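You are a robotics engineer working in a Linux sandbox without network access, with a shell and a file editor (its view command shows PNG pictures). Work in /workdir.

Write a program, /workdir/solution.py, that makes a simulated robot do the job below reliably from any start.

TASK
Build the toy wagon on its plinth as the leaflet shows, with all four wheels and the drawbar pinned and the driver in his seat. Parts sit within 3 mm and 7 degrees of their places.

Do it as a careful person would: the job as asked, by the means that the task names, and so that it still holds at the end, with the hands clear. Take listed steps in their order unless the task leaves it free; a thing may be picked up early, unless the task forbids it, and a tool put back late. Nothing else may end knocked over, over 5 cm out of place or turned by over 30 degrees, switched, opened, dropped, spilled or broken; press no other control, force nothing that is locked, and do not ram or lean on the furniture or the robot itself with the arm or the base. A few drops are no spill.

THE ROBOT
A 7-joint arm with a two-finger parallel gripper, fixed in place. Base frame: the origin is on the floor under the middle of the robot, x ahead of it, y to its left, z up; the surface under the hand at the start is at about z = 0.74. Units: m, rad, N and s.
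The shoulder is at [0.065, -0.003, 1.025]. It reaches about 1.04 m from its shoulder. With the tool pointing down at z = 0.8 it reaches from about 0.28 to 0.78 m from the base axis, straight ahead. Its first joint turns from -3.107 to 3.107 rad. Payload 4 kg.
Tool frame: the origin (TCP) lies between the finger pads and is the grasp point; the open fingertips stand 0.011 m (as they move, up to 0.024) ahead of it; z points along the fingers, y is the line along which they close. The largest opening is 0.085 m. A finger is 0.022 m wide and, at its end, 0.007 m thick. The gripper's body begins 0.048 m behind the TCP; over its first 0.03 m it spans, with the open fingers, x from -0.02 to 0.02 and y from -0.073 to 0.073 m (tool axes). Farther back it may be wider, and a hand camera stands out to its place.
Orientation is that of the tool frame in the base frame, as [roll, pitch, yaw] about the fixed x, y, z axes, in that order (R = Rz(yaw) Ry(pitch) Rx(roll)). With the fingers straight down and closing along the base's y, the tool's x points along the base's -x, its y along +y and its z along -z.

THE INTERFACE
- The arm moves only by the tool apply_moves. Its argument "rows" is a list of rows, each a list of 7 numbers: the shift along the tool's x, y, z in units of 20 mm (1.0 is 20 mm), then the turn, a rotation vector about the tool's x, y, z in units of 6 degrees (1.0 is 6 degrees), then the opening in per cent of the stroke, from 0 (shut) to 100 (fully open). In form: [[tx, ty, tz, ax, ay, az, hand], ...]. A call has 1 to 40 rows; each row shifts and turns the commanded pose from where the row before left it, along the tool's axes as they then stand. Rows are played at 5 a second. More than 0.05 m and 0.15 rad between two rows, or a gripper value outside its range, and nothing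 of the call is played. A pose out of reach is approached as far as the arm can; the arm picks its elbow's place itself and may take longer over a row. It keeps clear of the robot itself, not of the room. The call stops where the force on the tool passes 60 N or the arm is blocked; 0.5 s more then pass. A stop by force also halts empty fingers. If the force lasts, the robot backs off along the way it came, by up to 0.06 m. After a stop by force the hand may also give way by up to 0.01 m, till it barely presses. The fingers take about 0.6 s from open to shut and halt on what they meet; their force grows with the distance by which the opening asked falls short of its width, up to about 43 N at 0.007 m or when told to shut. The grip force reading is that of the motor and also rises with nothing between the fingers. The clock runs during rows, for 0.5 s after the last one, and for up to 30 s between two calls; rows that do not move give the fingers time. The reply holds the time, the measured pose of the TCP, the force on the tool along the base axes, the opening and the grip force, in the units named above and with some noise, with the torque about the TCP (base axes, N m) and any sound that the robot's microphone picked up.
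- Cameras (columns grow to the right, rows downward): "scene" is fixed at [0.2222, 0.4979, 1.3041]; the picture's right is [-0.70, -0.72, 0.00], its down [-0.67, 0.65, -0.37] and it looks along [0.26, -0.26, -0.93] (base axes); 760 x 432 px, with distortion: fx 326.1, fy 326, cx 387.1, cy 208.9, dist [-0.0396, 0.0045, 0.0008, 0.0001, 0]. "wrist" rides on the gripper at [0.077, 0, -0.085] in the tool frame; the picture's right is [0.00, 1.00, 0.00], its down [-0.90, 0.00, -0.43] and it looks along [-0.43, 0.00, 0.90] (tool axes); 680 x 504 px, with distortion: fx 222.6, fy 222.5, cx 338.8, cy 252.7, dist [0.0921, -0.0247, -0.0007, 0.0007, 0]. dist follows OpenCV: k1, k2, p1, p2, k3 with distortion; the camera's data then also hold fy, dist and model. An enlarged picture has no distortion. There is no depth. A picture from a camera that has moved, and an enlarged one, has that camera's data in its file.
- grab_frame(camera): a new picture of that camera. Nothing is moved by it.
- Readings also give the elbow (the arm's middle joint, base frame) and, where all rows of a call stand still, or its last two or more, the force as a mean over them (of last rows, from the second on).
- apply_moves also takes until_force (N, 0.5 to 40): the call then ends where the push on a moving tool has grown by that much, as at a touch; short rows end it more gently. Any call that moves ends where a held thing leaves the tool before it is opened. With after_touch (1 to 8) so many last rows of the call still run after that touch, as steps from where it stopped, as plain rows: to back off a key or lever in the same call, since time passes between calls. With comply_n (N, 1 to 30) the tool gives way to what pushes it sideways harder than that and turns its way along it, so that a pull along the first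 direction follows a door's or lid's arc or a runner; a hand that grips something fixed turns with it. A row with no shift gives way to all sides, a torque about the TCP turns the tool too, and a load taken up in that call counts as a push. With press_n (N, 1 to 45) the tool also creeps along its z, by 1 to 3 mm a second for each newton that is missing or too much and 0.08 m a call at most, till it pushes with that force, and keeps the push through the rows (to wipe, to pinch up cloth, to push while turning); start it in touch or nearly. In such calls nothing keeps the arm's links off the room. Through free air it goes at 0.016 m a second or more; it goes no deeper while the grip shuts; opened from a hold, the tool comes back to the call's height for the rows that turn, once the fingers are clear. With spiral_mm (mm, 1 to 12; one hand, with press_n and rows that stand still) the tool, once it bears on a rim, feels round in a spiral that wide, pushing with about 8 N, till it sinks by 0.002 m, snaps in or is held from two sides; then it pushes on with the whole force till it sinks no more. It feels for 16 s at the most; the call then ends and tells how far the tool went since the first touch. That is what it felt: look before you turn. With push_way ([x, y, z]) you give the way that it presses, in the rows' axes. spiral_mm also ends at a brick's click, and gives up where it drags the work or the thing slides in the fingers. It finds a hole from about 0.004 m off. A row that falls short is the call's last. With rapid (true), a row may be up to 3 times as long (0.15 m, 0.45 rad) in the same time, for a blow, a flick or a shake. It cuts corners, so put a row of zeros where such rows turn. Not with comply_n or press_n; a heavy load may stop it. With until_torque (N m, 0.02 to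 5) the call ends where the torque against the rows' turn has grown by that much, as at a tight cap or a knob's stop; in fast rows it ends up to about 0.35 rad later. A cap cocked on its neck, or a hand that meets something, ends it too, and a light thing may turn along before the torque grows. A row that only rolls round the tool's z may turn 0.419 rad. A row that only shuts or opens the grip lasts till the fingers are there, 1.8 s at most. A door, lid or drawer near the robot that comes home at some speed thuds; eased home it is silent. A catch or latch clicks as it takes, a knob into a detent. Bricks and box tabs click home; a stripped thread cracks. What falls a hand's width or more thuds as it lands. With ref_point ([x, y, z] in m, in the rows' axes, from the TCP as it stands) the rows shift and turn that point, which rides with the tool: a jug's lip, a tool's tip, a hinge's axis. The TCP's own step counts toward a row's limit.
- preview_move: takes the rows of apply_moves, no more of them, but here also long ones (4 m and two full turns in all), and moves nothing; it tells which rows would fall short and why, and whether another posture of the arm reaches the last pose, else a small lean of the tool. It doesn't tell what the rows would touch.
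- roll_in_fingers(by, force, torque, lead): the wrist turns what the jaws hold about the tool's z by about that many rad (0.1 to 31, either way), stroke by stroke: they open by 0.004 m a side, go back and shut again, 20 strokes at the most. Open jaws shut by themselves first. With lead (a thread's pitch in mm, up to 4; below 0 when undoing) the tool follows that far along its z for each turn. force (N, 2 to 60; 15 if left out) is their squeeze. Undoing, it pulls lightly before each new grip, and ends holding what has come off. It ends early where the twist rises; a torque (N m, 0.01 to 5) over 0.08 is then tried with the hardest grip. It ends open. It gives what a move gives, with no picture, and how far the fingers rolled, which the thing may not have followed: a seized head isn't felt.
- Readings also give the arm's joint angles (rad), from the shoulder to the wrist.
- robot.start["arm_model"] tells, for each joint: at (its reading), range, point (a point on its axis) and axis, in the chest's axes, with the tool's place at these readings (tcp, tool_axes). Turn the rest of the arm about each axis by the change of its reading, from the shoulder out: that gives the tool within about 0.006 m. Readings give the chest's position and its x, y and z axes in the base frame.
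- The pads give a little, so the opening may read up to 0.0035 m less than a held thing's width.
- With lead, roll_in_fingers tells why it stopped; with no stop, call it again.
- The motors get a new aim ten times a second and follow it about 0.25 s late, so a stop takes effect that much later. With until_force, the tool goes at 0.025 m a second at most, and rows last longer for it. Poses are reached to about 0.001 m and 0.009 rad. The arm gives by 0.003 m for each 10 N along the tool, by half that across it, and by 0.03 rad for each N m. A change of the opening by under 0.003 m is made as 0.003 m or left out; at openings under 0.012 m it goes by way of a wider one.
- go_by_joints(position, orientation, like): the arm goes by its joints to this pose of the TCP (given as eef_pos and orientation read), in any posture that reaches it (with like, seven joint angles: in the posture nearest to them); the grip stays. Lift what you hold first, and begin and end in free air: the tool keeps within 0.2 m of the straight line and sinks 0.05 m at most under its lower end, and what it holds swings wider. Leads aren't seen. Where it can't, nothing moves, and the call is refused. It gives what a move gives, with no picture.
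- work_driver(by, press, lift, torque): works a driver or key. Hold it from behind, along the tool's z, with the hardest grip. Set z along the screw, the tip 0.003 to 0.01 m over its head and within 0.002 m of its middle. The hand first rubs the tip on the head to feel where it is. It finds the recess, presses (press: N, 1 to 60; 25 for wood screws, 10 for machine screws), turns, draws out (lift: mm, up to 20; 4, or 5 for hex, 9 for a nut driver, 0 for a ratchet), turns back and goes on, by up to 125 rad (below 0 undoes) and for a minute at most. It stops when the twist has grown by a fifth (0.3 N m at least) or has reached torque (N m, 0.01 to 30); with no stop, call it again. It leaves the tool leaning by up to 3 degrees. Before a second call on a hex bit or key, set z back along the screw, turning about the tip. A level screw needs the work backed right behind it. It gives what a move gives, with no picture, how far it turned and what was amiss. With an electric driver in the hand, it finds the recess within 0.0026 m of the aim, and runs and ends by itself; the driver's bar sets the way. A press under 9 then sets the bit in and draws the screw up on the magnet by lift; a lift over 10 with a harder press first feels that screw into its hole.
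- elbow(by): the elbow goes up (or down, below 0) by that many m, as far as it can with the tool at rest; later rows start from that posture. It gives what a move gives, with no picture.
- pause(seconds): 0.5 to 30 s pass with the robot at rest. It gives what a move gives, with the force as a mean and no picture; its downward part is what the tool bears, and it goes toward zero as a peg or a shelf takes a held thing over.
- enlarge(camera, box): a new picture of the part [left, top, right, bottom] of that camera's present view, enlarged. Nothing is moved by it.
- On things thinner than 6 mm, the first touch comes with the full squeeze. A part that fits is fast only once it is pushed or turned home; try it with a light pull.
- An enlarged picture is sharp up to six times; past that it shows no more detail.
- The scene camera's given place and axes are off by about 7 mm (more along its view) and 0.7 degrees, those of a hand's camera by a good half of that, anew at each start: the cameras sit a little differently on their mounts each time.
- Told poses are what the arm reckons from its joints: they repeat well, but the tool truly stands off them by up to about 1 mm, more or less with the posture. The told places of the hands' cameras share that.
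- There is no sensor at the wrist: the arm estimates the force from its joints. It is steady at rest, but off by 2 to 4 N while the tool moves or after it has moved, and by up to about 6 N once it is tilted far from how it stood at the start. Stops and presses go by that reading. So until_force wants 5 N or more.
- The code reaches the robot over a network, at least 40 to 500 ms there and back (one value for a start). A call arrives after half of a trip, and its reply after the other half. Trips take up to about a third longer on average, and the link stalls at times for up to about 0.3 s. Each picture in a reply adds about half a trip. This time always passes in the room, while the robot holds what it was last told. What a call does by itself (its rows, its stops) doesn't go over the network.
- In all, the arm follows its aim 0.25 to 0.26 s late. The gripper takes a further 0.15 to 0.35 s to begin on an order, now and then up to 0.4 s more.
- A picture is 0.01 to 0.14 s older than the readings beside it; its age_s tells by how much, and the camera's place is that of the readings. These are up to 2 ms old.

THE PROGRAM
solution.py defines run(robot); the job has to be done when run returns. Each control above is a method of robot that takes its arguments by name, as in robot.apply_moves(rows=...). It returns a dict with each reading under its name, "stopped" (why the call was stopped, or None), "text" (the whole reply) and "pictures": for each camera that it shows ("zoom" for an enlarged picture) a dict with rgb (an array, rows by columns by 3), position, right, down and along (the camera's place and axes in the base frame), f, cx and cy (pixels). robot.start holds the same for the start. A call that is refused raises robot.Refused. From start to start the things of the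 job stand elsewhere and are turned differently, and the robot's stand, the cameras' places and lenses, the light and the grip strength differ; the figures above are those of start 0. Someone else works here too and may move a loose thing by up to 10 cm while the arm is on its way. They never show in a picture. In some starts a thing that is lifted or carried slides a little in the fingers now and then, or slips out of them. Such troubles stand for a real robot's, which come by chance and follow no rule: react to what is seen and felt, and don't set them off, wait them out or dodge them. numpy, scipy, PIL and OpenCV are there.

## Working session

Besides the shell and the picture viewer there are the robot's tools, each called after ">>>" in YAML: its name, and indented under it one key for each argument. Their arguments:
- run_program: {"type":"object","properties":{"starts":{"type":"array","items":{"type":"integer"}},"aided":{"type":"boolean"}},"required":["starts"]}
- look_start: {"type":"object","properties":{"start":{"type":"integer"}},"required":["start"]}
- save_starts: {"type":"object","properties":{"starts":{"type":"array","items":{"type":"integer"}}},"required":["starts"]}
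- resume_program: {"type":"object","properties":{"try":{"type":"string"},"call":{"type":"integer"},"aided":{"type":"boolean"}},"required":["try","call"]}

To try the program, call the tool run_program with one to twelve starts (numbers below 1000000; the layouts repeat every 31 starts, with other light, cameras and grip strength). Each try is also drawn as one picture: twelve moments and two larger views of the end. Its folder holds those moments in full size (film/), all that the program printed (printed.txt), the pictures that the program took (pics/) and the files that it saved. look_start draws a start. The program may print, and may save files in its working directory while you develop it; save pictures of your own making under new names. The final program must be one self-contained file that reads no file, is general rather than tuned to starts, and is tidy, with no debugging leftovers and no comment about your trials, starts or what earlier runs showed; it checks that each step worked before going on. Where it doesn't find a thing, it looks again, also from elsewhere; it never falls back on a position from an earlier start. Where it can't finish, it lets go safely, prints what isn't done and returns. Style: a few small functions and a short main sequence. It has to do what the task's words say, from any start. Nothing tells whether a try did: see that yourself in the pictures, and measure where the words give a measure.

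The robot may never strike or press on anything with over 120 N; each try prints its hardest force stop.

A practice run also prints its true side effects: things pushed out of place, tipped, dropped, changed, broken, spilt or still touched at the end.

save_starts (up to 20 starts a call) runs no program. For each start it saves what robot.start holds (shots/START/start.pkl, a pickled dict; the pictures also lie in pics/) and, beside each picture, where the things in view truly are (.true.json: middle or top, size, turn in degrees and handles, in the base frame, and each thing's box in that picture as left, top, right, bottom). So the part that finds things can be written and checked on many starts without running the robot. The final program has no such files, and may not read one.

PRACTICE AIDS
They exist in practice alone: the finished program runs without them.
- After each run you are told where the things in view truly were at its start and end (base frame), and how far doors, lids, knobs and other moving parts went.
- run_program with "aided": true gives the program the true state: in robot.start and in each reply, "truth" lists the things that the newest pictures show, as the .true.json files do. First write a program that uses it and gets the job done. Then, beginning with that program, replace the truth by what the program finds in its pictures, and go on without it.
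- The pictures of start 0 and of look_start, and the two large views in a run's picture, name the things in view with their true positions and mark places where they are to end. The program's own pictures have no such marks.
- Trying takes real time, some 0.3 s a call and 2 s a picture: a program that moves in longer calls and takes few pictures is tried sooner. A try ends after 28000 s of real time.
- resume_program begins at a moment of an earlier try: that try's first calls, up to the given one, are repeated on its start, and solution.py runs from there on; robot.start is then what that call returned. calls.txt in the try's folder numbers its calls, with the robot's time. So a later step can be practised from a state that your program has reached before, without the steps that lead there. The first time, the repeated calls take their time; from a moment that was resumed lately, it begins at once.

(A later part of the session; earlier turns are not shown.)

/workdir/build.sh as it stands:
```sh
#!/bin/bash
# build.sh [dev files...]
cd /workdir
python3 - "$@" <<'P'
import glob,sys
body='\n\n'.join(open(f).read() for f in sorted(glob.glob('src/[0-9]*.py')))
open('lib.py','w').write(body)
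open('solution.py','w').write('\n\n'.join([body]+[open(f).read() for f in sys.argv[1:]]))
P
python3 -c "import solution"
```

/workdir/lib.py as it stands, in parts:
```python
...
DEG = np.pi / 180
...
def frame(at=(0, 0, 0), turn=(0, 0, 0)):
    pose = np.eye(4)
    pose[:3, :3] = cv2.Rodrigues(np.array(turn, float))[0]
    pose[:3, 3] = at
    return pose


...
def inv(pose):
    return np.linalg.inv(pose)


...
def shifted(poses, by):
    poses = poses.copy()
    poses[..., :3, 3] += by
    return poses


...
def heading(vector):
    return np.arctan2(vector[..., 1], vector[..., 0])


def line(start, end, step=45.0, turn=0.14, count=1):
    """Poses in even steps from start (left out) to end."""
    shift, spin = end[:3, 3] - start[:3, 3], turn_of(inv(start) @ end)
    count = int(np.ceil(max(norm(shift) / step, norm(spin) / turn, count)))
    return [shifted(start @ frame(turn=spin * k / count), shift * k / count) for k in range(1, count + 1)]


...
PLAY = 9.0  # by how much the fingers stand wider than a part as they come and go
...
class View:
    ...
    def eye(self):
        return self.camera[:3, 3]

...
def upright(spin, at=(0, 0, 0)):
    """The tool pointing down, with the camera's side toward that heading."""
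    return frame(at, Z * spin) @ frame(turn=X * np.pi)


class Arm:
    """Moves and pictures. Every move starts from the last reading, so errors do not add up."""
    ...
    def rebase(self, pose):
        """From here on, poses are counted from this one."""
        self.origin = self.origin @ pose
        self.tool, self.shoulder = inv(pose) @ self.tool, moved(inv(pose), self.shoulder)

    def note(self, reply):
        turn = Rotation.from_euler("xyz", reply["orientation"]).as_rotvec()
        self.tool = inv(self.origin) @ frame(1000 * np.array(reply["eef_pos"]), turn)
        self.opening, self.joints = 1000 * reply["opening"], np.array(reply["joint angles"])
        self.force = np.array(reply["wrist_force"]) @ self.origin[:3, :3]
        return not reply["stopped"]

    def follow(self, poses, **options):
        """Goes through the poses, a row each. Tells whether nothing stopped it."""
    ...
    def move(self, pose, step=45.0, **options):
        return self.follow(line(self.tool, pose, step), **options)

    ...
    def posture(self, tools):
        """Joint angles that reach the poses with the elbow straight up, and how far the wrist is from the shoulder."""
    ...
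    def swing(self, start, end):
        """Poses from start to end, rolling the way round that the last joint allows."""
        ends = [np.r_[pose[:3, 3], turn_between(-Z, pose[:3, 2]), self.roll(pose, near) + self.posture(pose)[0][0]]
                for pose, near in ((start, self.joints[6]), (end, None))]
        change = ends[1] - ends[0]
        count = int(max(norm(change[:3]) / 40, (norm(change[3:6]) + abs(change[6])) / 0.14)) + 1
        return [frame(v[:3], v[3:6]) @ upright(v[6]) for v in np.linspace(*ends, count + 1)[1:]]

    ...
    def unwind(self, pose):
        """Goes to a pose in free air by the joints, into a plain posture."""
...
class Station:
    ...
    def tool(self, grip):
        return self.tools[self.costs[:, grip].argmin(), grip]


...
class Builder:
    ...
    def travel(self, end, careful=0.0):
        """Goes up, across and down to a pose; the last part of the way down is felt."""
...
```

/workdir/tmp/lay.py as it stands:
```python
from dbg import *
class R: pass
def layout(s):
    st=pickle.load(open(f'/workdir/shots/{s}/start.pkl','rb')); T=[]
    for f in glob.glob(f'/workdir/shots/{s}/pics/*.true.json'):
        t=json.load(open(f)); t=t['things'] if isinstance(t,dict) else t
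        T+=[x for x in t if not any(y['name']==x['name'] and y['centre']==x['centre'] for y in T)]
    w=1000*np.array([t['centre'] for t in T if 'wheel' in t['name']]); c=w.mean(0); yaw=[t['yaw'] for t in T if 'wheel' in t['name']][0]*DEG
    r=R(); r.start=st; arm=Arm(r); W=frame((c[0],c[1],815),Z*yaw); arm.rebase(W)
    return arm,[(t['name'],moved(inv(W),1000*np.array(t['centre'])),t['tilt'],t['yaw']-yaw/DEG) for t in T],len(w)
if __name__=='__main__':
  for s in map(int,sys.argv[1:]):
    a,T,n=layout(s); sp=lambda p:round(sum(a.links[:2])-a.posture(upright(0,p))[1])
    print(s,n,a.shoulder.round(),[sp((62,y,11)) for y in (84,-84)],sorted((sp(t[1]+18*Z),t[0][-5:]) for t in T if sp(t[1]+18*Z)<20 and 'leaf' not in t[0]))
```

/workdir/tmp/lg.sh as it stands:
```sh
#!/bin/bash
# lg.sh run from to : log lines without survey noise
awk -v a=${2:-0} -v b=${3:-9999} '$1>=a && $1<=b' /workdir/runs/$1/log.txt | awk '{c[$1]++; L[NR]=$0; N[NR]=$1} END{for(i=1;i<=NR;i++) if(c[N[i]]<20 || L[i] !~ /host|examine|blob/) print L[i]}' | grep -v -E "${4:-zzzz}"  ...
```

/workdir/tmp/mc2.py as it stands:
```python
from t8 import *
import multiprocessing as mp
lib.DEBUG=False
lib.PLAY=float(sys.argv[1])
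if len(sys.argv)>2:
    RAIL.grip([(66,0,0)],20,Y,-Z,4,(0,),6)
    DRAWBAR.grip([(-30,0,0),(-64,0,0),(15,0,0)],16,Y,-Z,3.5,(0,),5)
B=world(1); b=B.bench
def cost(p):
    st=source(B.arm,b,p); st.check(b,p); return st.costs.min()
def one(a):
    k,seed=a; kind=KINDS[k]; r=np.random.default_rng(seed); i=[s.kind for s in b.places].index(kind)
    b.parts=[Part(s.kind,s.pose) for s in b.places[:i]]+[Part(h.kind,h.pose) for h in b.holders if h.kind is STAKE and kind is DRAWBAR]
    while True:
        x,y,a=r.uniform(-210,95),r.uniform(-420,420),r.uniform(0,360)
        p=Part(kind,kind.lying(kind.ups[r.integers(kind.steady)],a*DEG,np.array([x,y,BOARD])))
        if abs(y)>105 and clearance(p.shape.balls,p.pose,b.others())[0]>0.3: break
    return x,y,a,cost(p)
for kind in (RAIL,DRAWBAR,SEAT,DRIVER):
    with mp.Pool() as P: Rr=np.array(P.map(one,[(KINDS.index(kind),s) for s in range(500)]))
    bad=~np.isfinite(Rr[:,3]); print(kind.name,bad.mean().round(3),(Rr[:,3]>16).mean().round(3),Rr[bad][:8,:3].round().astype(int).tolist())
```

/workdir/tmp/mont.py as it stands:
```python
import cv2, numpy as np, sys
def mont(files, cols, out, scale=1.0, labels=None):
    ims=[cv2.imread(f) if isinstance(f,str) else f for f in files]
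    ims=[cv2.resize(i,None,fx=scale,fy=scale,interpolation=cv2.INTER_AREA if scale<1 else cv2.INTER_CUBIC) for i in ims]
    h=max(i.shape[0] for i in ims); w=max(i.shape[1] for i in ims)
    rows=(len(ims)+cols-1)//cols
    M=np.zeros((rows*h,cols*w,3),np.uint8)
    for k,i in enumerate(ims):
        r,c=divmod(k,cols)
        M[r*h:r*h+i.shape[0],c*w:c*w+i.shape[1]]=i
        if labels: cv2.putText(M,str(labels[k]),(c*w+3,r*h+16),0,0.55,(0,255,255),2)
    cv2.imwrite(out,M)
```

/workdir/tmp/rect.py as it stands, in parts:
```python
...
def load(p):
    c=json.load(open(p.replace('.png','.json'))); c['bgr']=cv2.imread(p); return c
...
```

```bash
cd /workdir/tmp; cat > jn.py <<'E'
from dbg import *
run=sys.argv[1]; a,b=map(int,sys.argv[2:4]); d=pickle.load(open(f'/workdir/runs/{run}/states.pkl','rb')); m=d['start']['arm_model']
def fk(q):
    T=np.eye(4)
    for p,ax,q0,qq in zip(m['point'],m['axis'],m['at'],q): T=T@frame(1000*np.array(p),np.array(ax)*(qq-q0))@frame(-1000*np.array(p))
    t=frame(1000*np.array(m['tcp'])); t[:3,:3]=np.array(m['tool_axes']).T
    return frame(1000*np.array(d['start']['chest position']))@T@t
class O: start=d['start']
if __name__=='__main__':
  print(np.round(m['range'],2).tolist())
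  for st in d['states']:
    if a<st['n']<=b+1:
        arm=Arm(O); arm.rebase(st['origin']); t=inv(st['origin'])@fk(st['joints']); j,span=arm.posture(t)
        print(st['n']-1,(st['joints']/DEG).round(),t[:3,3].round(),t[:3,2].round(2),'model',(j/DEG).round()[1:],round(span),round(sum(arm.links[:2])-span))
E
python jn.py 026_start24 98 103; python jn.py 026_start24 129 133 | tail -n +2;  python jn.py 026_start24 143 147 | tail -n +2; ./lg.sh 026_start24 98 148 'host|examine|track|blob|loose|hand|route|STEP'; python jn.py 026_start16 204 210;  ./lg.sh 026_start16 195 300 'host|examine|track|blob|loose|hand' | head -30; python lay.py 24 16 12 30 3
```

```text
[[-3.05, 3.05], [-2.2, 2.2], [-3.05, 3.05], [0.03, 2.53], [-3.05, 3.05], [-2.04, 2.04], [-3.05, 3.05]]
98 [-150.  -49. -155.  100.  -15.    9.  160.] [ -19. -215.  -34.] [ 0.26 -0.43 -0.87] model [47.  0. 99. 65. 18. 86.] 483 252
99 [-150.  -48. -154.   99.  -15.   10.  160.] [ -19. -217.  -22.] [ 0.26 -0.43 -0.87] model [46.  0. 99. 61. 19. 91.] 485 251
100 [-175.  -39. -168.   96.  -37.   28.  175.] [ -51. -242.   29.] [ 0.37 -0.13 -0.92] model [ 39.   0.  95. -20.  24. 158.] 501 235
101 [-175.  -40. -167.   95.  -39.   31.  175.] [ -54. -244.   29.] [ 0.37 -0.11 -0.92] model [ 40.   0.  94. -22.  27. 159.] 506 230
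102 [-175.  -40. -167.   95.  -39.   31.  175.] [ -54. -244.   29.] [ 0.37 -0.11 -0.92] model [ 40.   0.  94. -22.  27. 159.] 506 230
103 [-168.  -66. -126.   54.  -34.   76.   97.] [-146. -382.    6.] [-0.22 -0.13 -0.97] model [59.  0. 54. 15. 72. 70.] 658 77
129 [-166.  -77. -139.   39.   -4.   82.   73.] [-139. -379.  -35.] [-0.54 -0.3  -0.79] model [74.  0. 38. 34. 87. 57.] 696 39
130 [-166.  -76. -139.   39.   -4.   83.   73.] [-139. -379.  -21.] [-0.54 -0.3  -0.79] model [73.  0. 38. 34. 88. 58.] 696 39
131 [-175.  -78.  -92.   75. -103.  117.  134.] [-145. -324.   37.] [ 0.51  0.29 -0.81] model [ 51.   0.  75. -40.  64. 118.] 587 148
132 [-175.  -77.  -92.   75. -103.  118.  134.] [-144. -322.   46.] [ 0.51  0.29 -0.81] model [ 51.   0.  75. -40.  65. 117.] 587 148
133 [-175.  -77.  -92.   75. -103.  118.  134.] [-144. -323.   45.] [ 0.51  0.29 -0.81] model [ 51.   0.  75. -40.  65. 117.] 587 148
143 [-86. -55. -58. 109. -60.  98.  68.] [-150.  106.  216.] [ 0.26 -0.   -0.97] model [  2.   0. 110.  -0.  53.   2.] 433 302
144 [-86. -55. -58. 109. -60.  98.  68.] [-150.  106.  216.] [ 0.26 -0.   -0.97] model [  2.   0. 110.  -0.  53.   2.] 433 302
145 [-81. -71. -44. 107. -68. 118.  60.] [-151.  213.  216.] [ 0.25  0.   -0.97] model [  4.   0. 108.   5.  55. -19.] 443 292
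146 [-81. -71. -44. 106. -68. 118.  60.] [-150.  216.  216.] [ 0.25  0.   -0.97] model [  4.   0. 107.   5.  55. -20.] 444 291
147 [-81. -71. -44. 106. -68. 118.  60.] [-150.  216.  216.] [ 0.25  0.   -0.97] model [  4.   0. 107.   5.  54. -20.] 443 292
 98 shut 14 of 14 [0.5 0.3 -0.4] [2.1 -0.2 -2. ]
 102 Setback: the arm finds no way there (it found no way there; nothing moved)
 129 shut 13.6 of 14 [-0.3 0.1 -0.6] [1.2 -1.2 -1.4]
 133 Setback: the arm finds no way there (it found no way there; nothing moved)
 147 Setback: the arm finds no way there (it found no way there; nothing moved)
[[-3.05, 3.05], [-2.2, 2.2], [-3.05, 3.05], [0.03, 2.53], [-3.05, 3.05], [-2.04, 2.04], [-3.05, 3.05]]
204 [ 30.  73.  72.  50. 114. -89. -23.] [-131. -297.   -1.] [-0.    0.02 -1.  ] model [ 62.   0.  47.  -1.  72. 131.] 676 60
205 [ 30.  73.  72.  50. 114. -89. -23.] [-132. -297.   -1.] [-0.01  0.02 -1.  ] model [ 62.   0.  47.  -1.  72. 131.] 676 60
206 [ 30.  71.  74.  47. 114. -93. -25.] [-132. -297.   38.] [-0.01  0.01 -1.  ] model [ 60.   0.  44.  -0.  77. 130.] 682 53
207 [  40.   77.   95.   30.   92. -104. -175.] [   3. -149.   61.] [ 0.01  0.   -1.  ] model [ 67.   0.  25.  -0.  88. -12.] 719 17
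208 [  40.   77.   95.   29.   92. -104. -175.] [   4. -149.   60.] [ 0.01  0.   -1.  ] model [ 67.   0.  25.  -0.  88. -12.] 719 17
209 [  40.   77.   95.   29.   92. -104. -175.] [   4. -149.   60.] [ 0.01  0.   -1.  ] model [ 67.   0.  25.  -0.  88. -12.] 719 17
210 [  41.   78.   98.   31.   90. -105. -175.] [  -0. -150.   61.] [ 0.   -0.01 -1.  ] model [ 66.   0.  27.   0.  87. -13.] 716 19
 195 pushed [8.1 0.5 0.2] of 26 [-0.5 -0.4 1.5]
 199 STEP 5 linchpin
 199 route 83.1 [([-134, -304, -60], 0, [63, -79, -48])]
 205 shut 14 of 14 [0.2 0.2 -0.2] [-0.2 -1.3 -0.9]
 209 Setback: the arm finds no way there (it found no way there; nothing moved)
 212 Setback: the arm finds no way there (it found no way there; nothing moved)
 215 Setback: the arm finds no way there (it found no way there; nothing moved)
 218 Setback: the arm finds no way there (it found no way there; nothing moved)
 221 Setback: the arm finds no way there (it found no way there; nothing moved)
 224 Setback: the arm finds no way there (it found no way there; nothing moved)
 227 Setback: the arm finds no way there (it found no way there; nothing moved)
 230 Setback: the arm finds no way there (it found no way there; nothing moved)
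 230 WATCHDOG setbacks
24 4 [-531.  123.  210.] [131, 98] [(-14, ' rail')]
16 4 [-639.  118.  210.] [25, -2] [(-130, ' rail'), (-22, 'wheel'), (-13, 'chpin'), (2, ' rail')]
12 4 [-640.   25.  210.] [22, 16] [(-24, ' rail'), (2, 'stake'), (12, 'wheel'), (13, 'chpin')]
30 4 [-635.   56.  210.] [29, 16] [(-1, ' rail'), (5, 'chpin'), (5, 'wheel')]
3 4 [-632.   77.  210.] [32, 14] [(-86, 'chpin'), (-43, ' rail'), (0, 'wheel')]
```

```bash
cd /workdir/tmp; cat > jp.py <<'E'
import pickle,numpy as np,cv2,sys,glob
runs=sorted(glob.glob(f'/workdir/runs/{sys.argv[1]}_start*')); H=150; im=np.full((H*((len(runs)+1)//2),1800,3),255,np.uint8)
for k,r in enumerate(runs):
    S=pickle.load(open(r+'/states.pkl','rb'))['states']; J=np.degrees([s['joints'] for s in S]); x0,y0=(k%2)*900,(k//2)*H+H//2
    cv2.line(im,(x0,y0),(x0+890,y0),(200,200,200)); cv2.line(im,(x0,y0+H//2),(x0+900,y0+H//2),(0,0,0)); cv2.putText(im,r.split('/')[-1],(x0+700,y0-60),0,0.5,(0,0,0))
    for j,c in ((1,(0,160,0)),(2,(0,0,255)),(4,(255,0,0)),(5,(0,190,220))):
        cv2.polylines(im,[np.c_[x0+np.arange(len(J)),y0-J[:,j]*H/360].astype(np.int32)],False,c,1,cv2.LINE_AA)
cv2.imwrite('a.png',im)
E
python jp.py 026
```

```text
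(no output)
```

View /workdir/tmp/a.png

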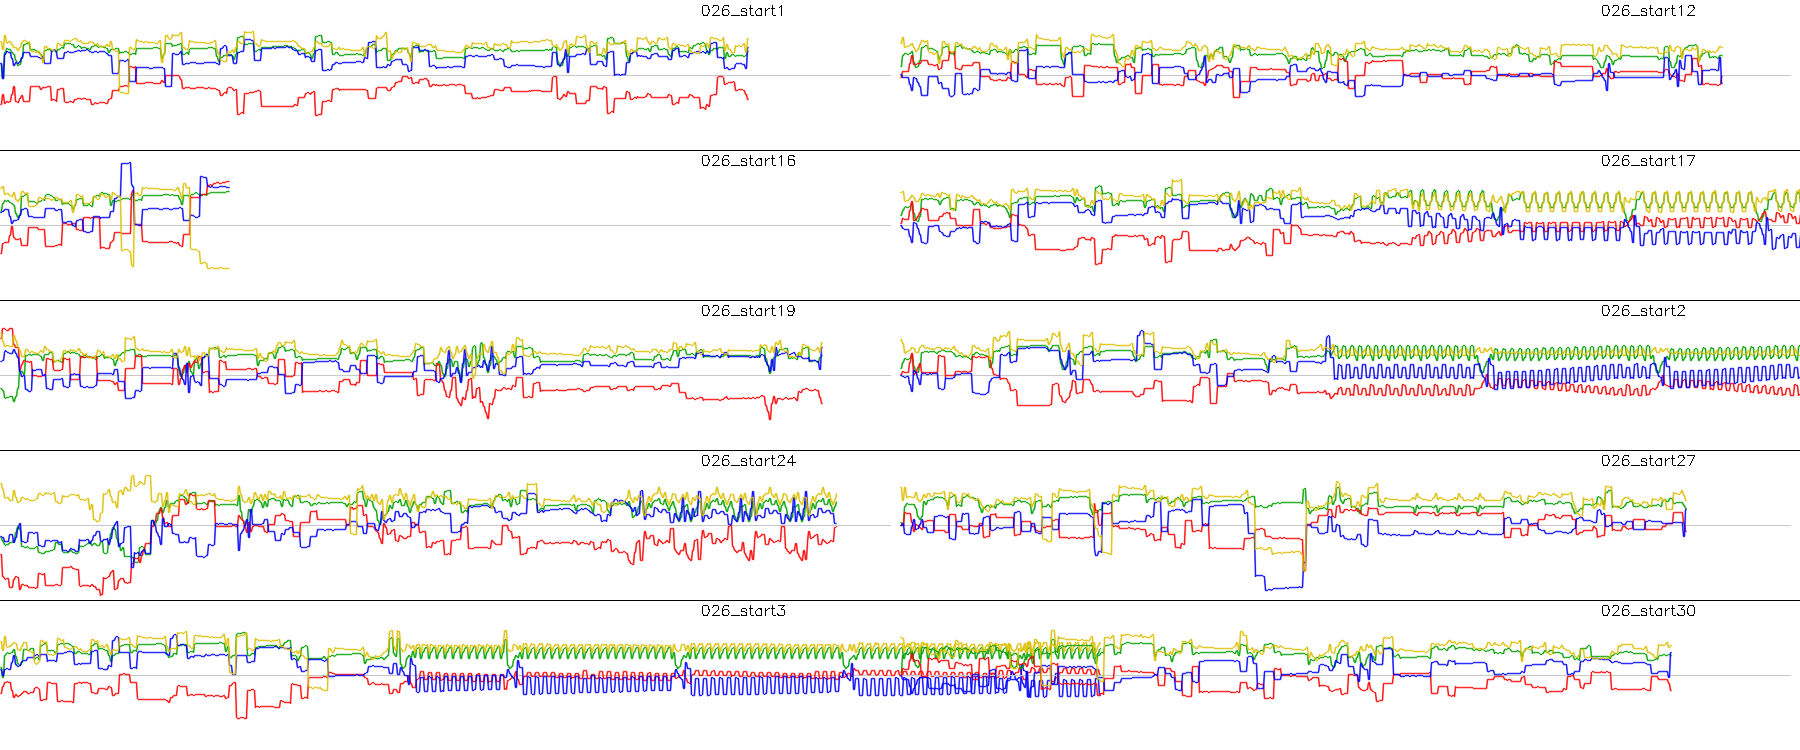

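```bash
cd /workdir
cat > src/dev_x.py <<'E'
RESUME = ('026_start24', 133)
def EXPERIMENT(B):
    arm, bench = B.arm, B.bench
    def J(s): print(s, (arm.joints / DEG).round(), arm.tool[:3, 3].round(1), S['last']['clock'])
    def elbow(by):
        try: r = arm.robot.elbow(by=by); arm.note(r); J('elbow %s' % by); print(r['text'][:130])
        except arm.robot.Refused as e: print('ref', e)
    J('a'); elbow(0.3); elbow(0.3)
    arm.move(shifted(arm.tool, 120 * Z))
    b = heading(-arm.shoulder)
    rest = frame(arm.shoulder, Z * b) @ upright(0, (540, 0, 20)) @ frame(turn=Y * 40 * DEG)
    arm.follow(arm.swing(arm.tool, rest)); J('rest'); print((arm.posture(rest)[0] / DEG).round())
    arm.unwind(rest); J('unwound')
    B.travel(upright(0, (-130, -300, 60))); J('t'); elbow(-0.1); elbow(0.3); elbow(0.3)
E
./build.sh src/dev_log.py src/dev_x.py
```

```text
(no output)
```

>>> resume_program:
  try: "026_start24"
  call: 133

```text
start 24: the program ran to its end; ended at 325 s after 6 calls; force stops 0; side effects: wagon pin4 is still touched; picture: runs/028_start24/film.png
truly, at the start (base frame, m): wooden linchpin middle [0.523, 0.414, 0.759], turned 114.0 degrees; wooden linchpin middle [0.351, 0.55, 0.759], turned 82.0 degrees; wooden linchpin middle [0.34, 0.625, 0.759], turned 148.0 degrees; wooden linchpin middle [0.689, 0.081, 0.759], turned -108.0 degrees; wooden linchpin middle [0.764, -0.003, 0.759], turned 156.0 degrees; wagon wheel middle [0.375, 0.376, 0.783], turned 41.0 degrees; wagon wheel middle [0.443, 0.435, 0.783], turned 41.0 degrees; wagon wheel middle [0.63, 0.081, 0.783], turned 41.0 degrees; wagon wheel middle [0.698, 0.14, 0.783], turned 41.0 degrees; turned stake middle [0.285, 0.497, 0.789], turned -49.0 degrees; turned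 stake middle [0.319, 0.526, 0.789], turned -49.0 degrees; turned stake middle [0.315, 0.463, 0.789], turned -49.0 degrees; turned stake middle [0.349, 0.492, 0.789], turned -49.0 degrees; side rail middle [0.437, 0.19, 0.757], turned -152.0 degrees; side rail middle [0.8, -0.056, 0.757], turned -68.0 degrees; drawbar middle [0.326, 0.275, 0.757], turned -49.0 degrees
truly, at the end (base frame, m): wooden linchpin middle [0.524, 0.412, 0.759], turned 114.0 degrees; wooden linchpin middle [0.351, 0.547, 0.759], turned 82.0 degrees; wooden linchpin middle [0.338, 0.626, 0.759], turned 148.0 degrees; wooden linchpin middle [0.548, 0.264, 1.015], turned 84.0 degrees; wooden linchpin middle [0.762, -0.001, 0.759], turned 156.0 degrees; wagon wheel middle [0.455, 0.267, 0.787], turned -139.0 degrees; wagon wheel middle [0.548, 0.349, 0.787], turned 41.0 degrees; wagon wheel middle [0.534, 0.177, 0.787], turned -139.0 degrees; wagon wheel middle [0.627, 0.258, 0.787], turned -139.0 degrees; turned stake middle [0.285, 0.497, 0.789], turned -49.0 degrees; turned stake middle [0.319, 0.526, 0.789], turned -49.0 degrees; turned stake middle [0.315, 0.463, 0.789], turned -49.0 degrees; turned stake middle [0.349, 0.492, 0.789], turned -49.0 degrees; side rail middle [0.437, 0.19, 0.757], turned -152.0 degrees; side rail middle [0.8, -0.056, 0.757], turned -68.0 degrees; drawbar middle [0.326, 0.275, 0.757], turned -49.0 degrees
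134:a [-175.  -78.  -92.   75. -103.  118.  134.] [-143.8 -322.    45.9] 317.2 | 135:elbow 0.3 [-175.  -78.  -92.   75. -103.  118.  134.] [-143.8 -322.    46. ] 318.3 | 135:clock: 318.3
eef_pos: [0.6411, -0.0769, 0.8603]
orientation: [3.138, -0.634, 1.231]
wrist_force: [-0.5, -1.1, -2.6]
ft_torque: [0. | 136:elbow 0.3 [-175.  -78.  -92.   75. -103.  118.  134.] [-143.8 -322.    46. ] 319.4 | 136:clock: 319.4
eef_pos: [0.6411, -0.0769, 0.8603]
orientation: [3.138, -0.634, 1.231]
wrist_force: [-0.5, -1.1, -2.6]
ft_torque: [0. | 138:rest [-98. -55. -69. 110. -87.  77.  67.] [ -9.9   1.6 229.4] 324.2 | 138:[-13.   9.   0. 111.   0.  20.  -0.] | 138:CRASH pt/tools/robot_link.py", line 54, in _answer
Refused: it found no way there; nothing moved

The above exception was the direct cause of the following exception:

Traceback (most recent call last):
  File "solution.py", line 1804, in run
    if RESUME: (EXPERIMENT or build)(restore(Spy(), *RESUME))
               ~~~~~~~~~~~~~~~~~~~~~^^^^^^^^^^^^^^^^^^^^^^^^^
  File "solution.py", line 1826, in EXPERIMENT
    arm.unwind(rest); J('unwound')
    ~~~~~~~~~~^^^^^^
  File "solution.py", line 809, in unwind
    raise Setback(f"the arm finds no way there ({refusal})") from refusal
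<run_path>.Setback: the arm finds no way there (it found no way there; nothing moved)
 | 5 calls 9s cpu 1s
```

```bash
cd /workdir; cat > src/dev_x.py <<'E'
RESUME = ('026_start24', 102)
def EXPERIMENT(B):
    arm, bench = B.arm, B.bench
    def J(s): print(s, (arm.joints / DEG).round().astype(int), arm.tool[:3, 3].round().astype(int), S['last']['clock'])
    def elbow(by):
        try: r = arm.robot.elbow(by=by); arm.note(r); J('e%s' % by)
        except arm.robot.Refused as e: print('ref', e)
    def go(pose, share):
        joints, pose = arm.posture(pose)[0], arm.origin @ pose
        joints[0] += heading(arm.origin[:3, 0])
        joints = arm.joints + share * (joints - arm.joints)
        try: arm.note(arm.robot.go_by_joints(position=(pose[:3, 3] / 1000).tolist(), orientation=Rotation.from_matrix(pose[:3, :3]).as_euler("xyz").tolist(), like=joints.tolist())); J('go%s' % share)
        except arm.robot.Refused as e: print('ref', share)
    J('a'); elbow(0.3)
    arm.move(shifted(arm.tool, 120 * Z))
    b = heading(-arm.shoulder)
    rest = frame(arm.shoulder, Z * b) @ upright(0, (540, 0, 20)) @ frame(turn=Y * 40 * DEG)
    arm.follow(arm.swing(arm.tool, rest)); J('rest')
    elbow(0.3); go(rest, 1); go(rest, .33); go(rest, .5); go(rest, 1)
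    B.travel(upright(0, (-130, -300, 60))); J('t'); elbow(-0.1); elbow(0.3); elbow(0.3); go(arm.tool, 1); elbow(-0.1); go(arm.tool, 1); elbow(-0.2); go(arm.tool, 1)
E
./build.sh src/dev_log.py src/dev_x.py
```

```text
(no output)
```

>>> resume_program:
  try: "026_start24"
  call: 102

```text
start 24: the program ran to its end; ended at 268 s after 18 calls; force stops 0; side effects: wagon pin4 is still touched; picture: runs/029_start24/film.png
truly, at the start (base frame, m): wooden linchpin middle [0.523, 0.414, 0.759], turned 114.0 degrees; wooden linchpin middle [0.351, 0.55, 0.759], turned 82.0 degrees; wooden linchpin middle [0.34, 0.625, 0.759], turned 148.0 degrees; wooden linchpin middle [0.689, 0.081, 0.759], turned -108.0 degrees; wooden linchpin middle [0.764, -0.003, 0.759], turned 156.0 degrees; wagon wheel middle [0.375, 0.376, 0.783], turned 41.0 degrees; wagon wheel middle [0.443, 0.435, 0.783], turned 41.0 degrees; wagon wheel middle [0.63, 0.081, 0.783], turned 41.0 degrees; wagon wheel middle [0.698, 0.14, 0.783], turned 41.0 degrees; turned stake middle [0.285, 0.497, 0.789], turned -49.0 degrees; turned stake middle [0.319, 0.526, 0.789], turned -49.0 degrees; turned stake middle [0.315, 0.463, 0.789], turned -49.0 degrees; turned stake middle [0.349, 0.492, 0.789], turned -49.0 degrees; side rail middle [0.437, 0.19, 0.757], turned -152.0 degrees; side rail middle [0.8, -0.056, 0.757], turned -68.0 degrees; drawbar middle [0.326, 0.275, 0.757], turned -49.0 degrees
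truly, at the end (base frame, m): wooden linchpin middle [0.524, 0.412, 0.759], turned 114.0 degrees; wooden linchpin middle [0.351, 0.548, 0.759], turned 82.0 degrees; wooden linchpin middle [0.338, 0.626, 0.759], turned 148.0 degrees; wooden linchpin middle [0.631, -0.056, 0.844], turned 122.0 degrees; wooden linchpin middle [0.762, -0.001, 0.759], turned 156.0 degrees; wagon wheel middle [0.455, 0.267, 0.787], turned -139.0 degrees; wagon wheel middle [0.548, 0.349, 0.787], turned 41.0 degrees; wagon wheel middle [0.534, 0.177, 0.787], turned -139.0 degrees; turned stake middle [0.285, 0.497, 0.789], turned -49.0 degrees; turned stake middle [0.319, 0.526, 0.789], turned -49.0 degrees; turned stake middle [0.315, 0.463, 0.789], turned -49.0 degrees; turned stake middle [0.349, 0.492, 0.789], turned -49.0 degrees; side rail middle [0.437, 0.19, 0.757], turned -152.0 degrees; side rail middle [0.8, -0.056, 0.757], turned -68.0 degrees; drawbar middle [0.326, 0.275, 0.757], turned -49.0 degrees; wagon seat middle [0.348, 0.186, 0.773], turned 46.0 degrees
103:a [-175  -40 -167   95  -39   31  175] [ -53 -244   30] 239.4 | 104:e0.3 [-175  -40 -167   95  -39   31  175] [ -53 -244   30] 240.5 | 106:rest [-106  -16 -120  110  -46   28   43] [-10   1 232] 246.2 | 107:e0.3 [-115  -13 -131  110  -37   25   36] [-10   1 231] 247.7 | 107:ref 1 | 108:go0.33 [-94 -29 -95 110 -66  43  59] [-10   2 230] 251.0 | 108:ref 0.5 | 108:ref 1 | 109:t [-160  -58 -116   70  -51   80   80] [-130 -300   59] 255.4 | 110:e-0.1 [-156  -73  -87   70  -75   98   88] [-130 -300   59] 257.5 | 111:e0.3 [-174  -47 -153   71  -21   67   63] [-130 -300   60] 260.7 | 112:e0.3 [-174  -47 -153   71  -21   67   63] [-130 -300   59] 261.8 | 112:ref 1 | 113:e-0.1 [-158  -63 -106   70  -59   86   83] [-129 -300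   60] 264.7 | 113:ref 1 | 114:e-0.2 [-159  -87  -62   70  -97  117   89] [-130 -300   59] 267.5 | 114:ref 1 | 12 calls 23s cpu 1s
```

```bash
cd /workdir/tmp; cat > j2.py <<'E'
import sys; sys.argv=['','026_start24','0','0']
from jn import *
print(np.round(m['axis'],2).tolist(), np.round(m['at'],2))
for a,b in (([-115,-13,-131,110,-37,25,36],[28,9,0,111,0,20,0]),([-174,-47,-153,71,-21,67,63],[-5,45,0,71,0,64,47])):
    P=np.array([fk(q*DEG)[:3,3] for q in np.linspace(a,b,7)]); print((P-P[0]).round().tolist())
E
python j2.py; python jn.py 026_start24 0 14 | cut -c1-70;  python jn.py 026_start24 147 158 | cut -c1-70; python jn.py 026_start27 400 408 | cut -c1-90
```

```text
[[0.0, 0.0, 1.0], [0.88, -0.48, 0.0], [-0.23, -0.43, -0.87], [0.68, 0.57, -0.46], [-0.7, 0.7, -0.15], [0.71, 0.7, 0.0], [0.0, -0.0, 1.0]] [-2.07 -0.51 -1.25  1.58 -0.48  1.72 -2.36]
[[0.0, 0.0, 0.0], [-12.0, -1.0, 48.0], [-20.0, -8.0, 81.0], [-19.0, -15.0, 88.0], [-12.0, -17.0, 70.0], [-4.0, -11.0, 35.0], [-0.0, 1.0, -2.0]]
[[0.0, 0.0, 0.0], [13.0, 56.0, 211.0], [-40.0, 69.0, 391.0], [-76.0, 6.0, 455.0], [-41.0, -57.0, 373.0], [9.0, -46.0, 191.0], [4.0, 3.0, 1.0]]
[[-3.05, 3.05], [-2.2, 2.2], [-3.05, 3.05], [0.03, 2.53], [-3.05, 3.05
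0 [-119.  -29.  -71.   90.  -28.   99. -135.] [ 374.  -28. 1124.] [-0.
1 [-119.  -29.  -71.   90.  -28.   99. -135.] [ 374.  -28. 1124.] [-0.
2 [-127.  -39. -125.   71.  -31.   85.  -51.] [ 518.  240. 1010.] [-0.
3 [-127.  -39. -125.   71.  -31.   85.  -51.] [ 518.  240. 1010.] [-0.
4 [-127.  -47. -129.   85.  -39.   66.  -44.] [520. 242. 864.] [-0.  0
5 [-127.  -50. -131.   87.  -41.   63.  -43.] [521. 244. 838.] [-0.  0
6 [-127.  -47. -128.   85.  -39.   67.  -44.] [519. 242. 867.] [-0.  0
7 [-127.  -47. -128.   85.  -39.   67.  -44.] [520. 242. 870.] [ 0.  0
8 [-127.  -47. -128.   85.  -39.   67.  -44.] [520. 242. 870.] [ 0.  0
9 [-137.  -41. -149.   85.  -23.   60.   33.] [518. 242. 870.] [-0. -0
10 [-137.  -41. -149.   85.  -23.   60.   33.] [518. 242. 870.] [-0. -
11 [-138.  -41. -150.   85.  -22.   60.  123.] [520. 241. 869.] [-0.  
12 [-138.  -41. -150.   85.  -22.   60.  123.] [-29.  -2.  54.] [-0.  
13 [-172.  -38. -131.   67.  -42.   83.   78.] [-149. -317.  215.] [ 0
14 [-172.  -38. -131.   67.  -42.   83.   78.] [-149. -317.  215.] [ 0
[[-3.05, 3.05], [-2.2, 2.2], [-3.05, 3.05], [0.03, 2.53], [-3.05, 3.05
147 [-81. -71. -44. 106. -68. 118.  60.] [-150.  216.  216.] [ 0.25  0
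148 [-81. -71. -44. 106. -68. 118.  59.] [-150.  219.  216.] [ 0.25  0
149 [-81. -71. -44. 106. -68. 118.  59.] [-150.  221.  216.] [ 0.25  0
150 [-81. -71. -44. 106. -68. 118.  59.] [-150.  221.  216.] [ 0.25  0
151 [ 70.  10.  -4. 101.  10.  57. -38.] [-150.  315.  215.] [ 0.25  0
152 [ 71.  10.  -4. 101.  11.  57. -39.] [-150.  316.  215.] [ 0.27 -0
153 [ 71.  10.  -4. 101.  11.  57. -39.] [-150.  316.  215.] [ 0.27 -0
154 [ 47.   1.   9. 110.  -1.  53.   3.] [-151.  106.  215.] [ 0.26  0
155 [ 47.   1.   9. 110.  -1.  53.   3.] [-151.  106.  215.] [ 0.26  0
156 [ 27.  12.  27. 100. -17.  60.  47.] [-150. -104.  216.] [ 0.25  0
157 [ 27.  12.  27. 100. -17.  60.  47.] [-150. -104.  216.] [ 0.25  0
158 [  1.  32.  27.  70. -28.  75.  68.] [-150. -315.  214.] [ 0.25  0
[[-3.05, 3.05], [-2.2, 2.2], [-3.05, 3.05], [0.03, 2.53], [-3.05, 3.05], [-2.04, 2.04], [-
400 [   8.   54.  -34.   69. -149.  -66.   89.] [-62. -84.  26.] [ 0.   -0.02 -1.  ] model
401 [   8.   52.  -35.   67. -150.  -70.   90.] [-62. -84.  56.] [-0.   -0.02 -1.  ] model
402 [   8.   52.  -35.   67. -150.  -70.   90.] [-62. -84.  56.] [-0.   -0.02 -1.  ] model
403 [   2.   85. -108.   80.  -92. -109.  176.] [-89.  16.  49.] [-0.   -0.01 -1.  ] model
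404 [   2.   87. -110.   80.  -90. -111.  175.] [-90.  15.  48.] [-0.   -0.01 -1.  ] model
405 [   2.   87. -110.   80.  -90. -111.  175.] [-90.  15.  48.] [-0.   -0.01 -1.  ] model
406 [36. 39. -1. 85.  1. 55. 95.] [-100.   59.   47.] [ 0.  0. -1.] model [39.  0. 86. -0.
407 [36. 40. -1. 85.  1. 56. 95.] [-101.   59.   47.] [-0.01 -0.   -1.  ] model [39.  0. 8
408 [36. 40. -1. 85.  1. 56. 95.] [-101.   59.   47.] [-0.01 -0.   -1.  ] model [39.  0. 8
```

```bash
cd /workdir; python - <<'E'
import pickle,numpy as np
for s in list(range(31))+[43,74,105,109,136,1004,1008]:
    st=pickle.load(open(f'shots/{s}/start.pkl','rb')); j=np.degrees(st['joint angles']).round().astype(int)
    if abs(j[2])>25 or j[1]<0 or s>30: print(s,j.tolist(),(1000*np.array(st['eef_pos'])).round().astype(int).tolist(),end=' | ')
E
cat > src/dev_x.py <<'E'
def run(robot):
    arm = Arm(robot); out = []
    def J(s): out.append(f"{s} {(arm.joints / DEG).round().astype(int).tolist()}")
    def elbow(by):
        try: r = arm.robot.elbow(by=by); arm.note(r); J('e%s' % by)
        except arm.robot.Refused as e: out.append('ref e')
    def go(pose, joints=None):
        if joints is None: joints = arm.posture(pose)[0]
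        try: arm.note(arm.robot.go_by_joints(position=(pose[:3, 3] / 1000).tolist(), orientation=Rotation.from_matrix(pose[:3, :3]).as_euler("xyz").tolist(), like=joints.tolist())); J('go')
        except arm.robot.Refused as e: out.append('ref')
    J('start'); b = heading(arm.tool[:3, 3] - arm.shoulder)
    rest = frame(arm.shoulder, Z * b) @ upright(0, (540, 0, 20)) @ frame(turn=Y * 40 * DEG)
    go(rest)
    arm.follow(arm.swing(arm.tool, rest)); J('rest'); go(rest); elbow(0.3); go(rest)
    q = arm.posture(rest)[0]
    for d in ((-170, -18, -170, 0, 0, 0, 0), (0, 0, 0, 0, 170, -40, -170), (0, 0, 0, 0, -170, -40, 170)):
        go(rest, np.clip(q + np.radians(d), -3, 3)); go(rest)
    elbow(-0.2); go(rest)
    print(' | '.join(out))
E
./build.sh src/dev_x.py
```

```text
1 [-43, 28, -71, 90, 27, 81, 149] [459, 25, 1045] | 3 [-6, 18, -44, 86, 12, 81, 142] [425, 175, 1072] | 7 [-41, 24, -68, 81, 22, 89, 155] [459, 24, 1100] | 9 [-8, 18, -44, 88, 13, 79, 143] [430, 164, 1056] | 11 [3, 21, -37, 86, 13, 77, 139] [436, 204, 1039] | 15 [2, 13, 30, 76, -6, 93, -152] [436, -145, 1141] | 16 [-32, 33, -68, 80, 30, 87, 146] [501, 54, 1058] | 18 [9, 13, 33, 76, -7, 94, -157] [446, -109, 1143] | 19 [133, -32, 87, 80, 32, 100, 140] [450, 52, 1136] | 22 [-18, 21, -52, 91, 17, 76, 144] [440, 133, 1037] | 23 [-4, 19, -43, 85, 13, 81, 141] [427, 184, 1068] | 24 [-119, -29, -71, 90, -28, 99, -135] [375, -28, 1124] | 25 [-42, 26, -70, 87, 25, 84, 151] [459, 26, 1063] | 26 [2, 14, 34, 83, -8, 85, -147] [432, -165, 1096] | 28 [-42, 25, -84, 88, 25, 89, 138] [412, 90, 1096] | 43 [66, 18, -3, 87, 1, 75, 111] [218, 405, 1034] | 74 [80, 21, 1, 80, 0, 79, 101] [142, 449, 1051] | 105 [9, 1, -13, 87, 0, 92, 159] [358, 116, 1145] | 109 [91, 8, 0, 83, 0, 89, 88] [47, 373, 1124] | 136 [41, 2, -3, 90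, 0, 88, 136] [298, 230, 1122] | 1004 [66, 14, 0, 89, 0, 77, 113] [222, 378, 1052] | 1008 [56, 16, -1, 81, 0, 83, 123] [291, 356, 1085] | 
```

>>> run_program:
  starts: [24]
  aided: true

```text
start 24: the program ran to its end; ended at 79 s after 13 calls; force stops 0; side effects: none; picture: runs/030_start24/film.png
truly, at the start (base frame, m): wooden linchpin middle [0.523, 0.414, 0.759], turned 114.0 degrees; wooden linchpin middle [0.351, 0.55, 0.759], turned 82.0 degrees; wooden linchpin middle [0.34, 0.625, 0.759], turned 148.0 degrees; wooden linchpin middle [0.689, 0.081, 0.759], turned -108.0 degrees; wooden linchpin middle [0.764, -0.003, 0.759], turned 156.0 degrees; wagon wheel middle [0.375, 0.376, 0.783], turned 41.0 degrees; wagon wheel middle [0.443, 0.435, 0.783], turned 41.0 degrees; wagon wheel middle [0.63, 0.081, 0.783], turned 41.0 degrees; wagon wheel middle [0.698, 0.14, 0.783], turned 41.0 degrees; turned stake middle [0.285, 0.497, 0.789], turned -49.0 degrees; turned stake middle [0.319, 0.526, 0.789], turned -49.0 degrees; turned stake middle [0.315, 0.463, 0.789], turned -49.0 degrees; turned stake middle [0.349, 0.492, 0.789], turned -49.0 degrees; side rail middle [0.437, 0.19, 0.757], turned -152.0 degrees; side rail middle [0.8, -0.056, 0.757], turned -68.0 degrees; drawbar middle [0.326, 0.275, 0.757], turned -49.0 degrees
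truly, at the end (base frame, m): wooden linchpin middle [0.523, 0.414, 0.759], turned 114.0 degrees; wooden linchpin middle [0.351, 0.55, 0.759], turned 82.0 degrees; wooden linchpin middle [0.34, 0.625, 0.759], turned 148.0 degrees; wooden linchpin middle [0.689, 0.081, 0.759], turned -108.0 degrees; wooden linchpin middle [0.764, -0.003, 0.759], turned 156.0 degrees; wagon wheel middle [0.375, 0.376, 0.783], turned 41.0 degrees; wagon wheel middle [0.443, 0.435, 0.783], turned 41.0 degrees; wagon wheel middle [0.63, 0.081, 0.783], turned 41.0 degrees; wagon wheel middle [0.698, 0.14, 0.783], turned 41.0 degrees; turned stake middle [0.285, 0.497, 0.789], turned -49.0 degrees; turned stake middle [0.319, 0.526, 0.789], turned -49.0 degrees; turned stake middle [0.315, 0.463, 0.789], turned -49.0 degrees; turned stake middle [0.349, 0.492, 0.789], turned -49.0 degrees; side rail middle [0.437, 0.19, 0.757], turned -152.0 degrees; side rail middle [0.8, -0.056, 0.757], turned -68.0 degrees; drawbar middle [0.326, 0.275, 0.757], turned -49.0 degrees
start [-119, -29, -71, 90, -28, 99, -135] | go [-6, 9, 0, 111, 1, 20, -1] | rest [-6, 9, 0, 111, 1, 20, -1] | go [-6, 9, 0, 111, 1, 20, -1] | e0.3 [-6, 9, 0, 111, 1, 20, -1] | go [-6, 9, 0, 111, 1, 20, -1] | go [-169, -10, -156, 111, -21, 21, 23] | go [-6, 9, -1, 112, 1, 19, -1] | go [2, 9, 9, 112, 174, -19, -174] | go [-6, 9, -1, 111, 0, 20, 0] | go [-34, 11, -33, 111, -157, -21, 159] | go [-3, 9, 3, 111, -1, 20, 1] | e-0.2 [-61, 45, -97, 110, 82, 60, -66] | go [-6, 9, -1, 111, 1, 20, -1]
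```

```bash
cd /workdir; tmp/lg.sh 026_start12 652 693 'examine|loose|track' | head -28; echo; tmp/lg.sh 026_start12 780 830 'loose|track|host' | grep -v -E "examine (wheel|linch|stake|side|draw)"; echo;  tmp/lg.sh 026_start19 722 760 'examine|loose|track' | head -20; echo; tmp/lg.sh 026_start1 515 552 'examine|loose|track' | head -20
```

```text
 653 blob driver [-208.1 -73.6 -36.5] [-0. -0. 1.] 0.82
 653 STEP 17 driver
 653 route 11.8 [([-208, -74, -63], 6, [-52, -1, 8])]
 659 shut 23.7 of 24 [0.1 0.8 -0.3] [1.4 1.6 1.4]
 663 in hand [-0.5 -0.1 -0.5] [1.3 0.3 0. ] 0.72 1
 663 host [0.1 -0.4 -0.1] 0.2 1
 666 stopped: row 6: force
 666 pushed [9.1 0.2 0.3] of 10 [-0.4 -0. 1.3]
 668 in hand [0.3 -0.2 0.3] [-0. -0.1 -0.2] 0.71 1
 668 host [0.2 -0.1 -0.1] 0.2 1
 671 stopped: row 7: force
 671 pushed [10.1 0.1 0.3] of 10 [0.3 0.4 0.7]
 673 in hand [0.1 -0.1 0.3] [-0.2 -0.9 0. ] 0.7 1
 673 host [0.1 -0.1 -0.1] 0.19 1
 676 stopped: row 6: force
 676 pushed [10.7 0.2 0.2] of 10 [0.1 -0.4 0.2]
 678 in hand [0.2 -0. 0.4] [-0.1 -0.2 0. ] 0.7 1
 678 host [0.2 -0.1 -0.1] 0.19 1
 681 stopped: row 7: force
 681 pushed [9.6 0.6 0. ] of 10 [-0.2 1.6 -0.2]
 683 in hand [0.3 0.1 0.5] [0. 0.1 -0.4] 0.72 1
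 683 host [0.1 -0.2 -0.1] 0.2 1
 686 stopped: row 6: force
 686 pushed [11.3 0.1 0.1] of 10 [-0.4 1. 1.6]
 688 in hand [0.3 -0.3 0.6] [0.1 -0.2 -0. ] 0.7 1
 688 host [0.1 -0.3 -0.1] 0.18 1
 691 stopped: row 6: force
 691 pushed [11. 0.3 0.3] of 10 [0.8 0.9 0.5]

 780 STEP 17 driver
 780 route 27.3 [([-10, -408, -53], 14, [-160, -390, -63]), ([-160, -390, -63], 5, [-52, -1, 8])]
 784 blob driver [-9.4 -378.7 -51.9] [1. -0.02 0.04] 0.97
 784 STEP 17 driver
 784 route 27.3 [([-10, -405, -53], 14, [-160, -390, -63]), ([-160, -390, -63], 5, [-52, -1, 8])]
 790 shut 19.5 of 20 [-0.1 0.2 -0.2] [0.3 -0. -0.9]
 797 STEP 17 driver
 797 route 14.3 [([-160, -390, -63], 5, [-52, -1, 8])]
 801 blob driver [-159.5 -390.5 -36.6] [-0. -0. 1.] 0.78
 801 STEP 17 driver
 801 route 14.3 [([-160, -390, -63], 5, [-52, -1, 8])]
 807 shut 23 of 24 [-0.6 -0.7 0.5] [0.9 0.4 0.7]
 811 in hand [-0.2 0.4 -0.2] [-0.8 0.5 -0.2] 0.54 45
 814 pushed [0.7 0.4 0.2] of 10 [-0.1 0. 2.8]
 818 examine driver [-52. -1. 8.] [1. 0.3 0.3] 0.86
 823 The wagon is built.

 722 host [1.7 -2.1 -1. ] -0.6 0.6
 726 shut 56.1 of 56 [-0.9 0.3 -0.1] [-0.8 1.9 -1.5]
 730 in hand [-0. 0. -0.2] [-0.1 0.3 1. ] 0.99 1
 730 host [0. 0. 0.] 0 0
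 733 stopped: row 6: force
 733 pushed [9.6 0.1 0.3] of 10 [0.6 0.6 0.1]
 735 in hand [0.4 -0.3 0.1] [-0.1 -0. -0.2] 0.98 1
 735 host [0. 0. 0.] 0 0
 738 stopped: row 5: force
 738 pushed [9.5 0.5 0.1] of 10 [-0.8 2.2 0.8]
 740 in hand [0. -0.2 -0.2] [0.3 -0.1 0.2] 0.99 1
 740 host [0. 0. 0.] 0 0
 743 stopped: row 6: force
 743 pushed [9.7 0.7 0.3] of 10 [1.3 0.6 -0.9]
 745 in hand [0.3 -0.2 0. ] [0.1 0.1 -0.1] 0.99 1
 745 host [0. 0. 0.] 0 0
 748 stopped: row 6: force
 748 pushed [9.5 0.7 0.5] of 10 [-1.3 0.1 -1.1]
 750 in hand [0.1 -0.4 -0.2] [0. -0. -0.] 0.99 1
 750 host [0. 0. 0.] 0 0

 516 stopped: row 11: force
 516 pushed [4.1 0.8 0.1] of 12 [-0.3 0.5 -0.1]
 517 pushed [4. 0.8 0.2] of 12 [-0.7 -0.5 6.9]
 519 in hand [0.2 -0. 0.2] [0.1 1.1 -0.1] 0.91 1
 519 host [-0.5 -0.3 -0. ] 0.04 1
 521 in hand [-0.2 0. -0. ] [0.1 -0.1 -0.1] 0.89 1
 521 host [-0.6 -0.1 0. ] 0.06 1
 524 stopped: row 6: force
 524 pushed [15.4 0.4 0.1] of 12 [-0.4 1. 0. ]
 526 in hand [0.2 0.2 0.2] [-0.6 0.2 0. ] 0.9 1
 526 host [-0.5 -0.6 -0.1] 0.02 0.97
 529 pushed [3.6 0.3 0.3] of 12 [-1.3 1.4 6. ]
 530 pushed [3.6 0.5 0.4] of 12 [-1.1 1.2 10.3]
 532 in hand [0.2 -0. 0.2] [0.4 -0.1 -0.3] 0.85 1
 532 host [-0.4 -0.3 -0.1] 0.01 1
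 534 in hand [0.4 0.1 0.4] [-0. 0.8 -0.1] 0.85 1
 534 host [-0.3 -0.3 -0. ] 0.05 0.98
 537 pushed [3.1 1.2 0.1] of 12 [0.6 -0.2 5.4]
 538 pushed [3.1 1.3 0.3] of 12 [0.1 -1.4 11.1]
 540 in hand [0.4 0.1 0.3] [-0. 2.1 -0. ] 0.96 1
```

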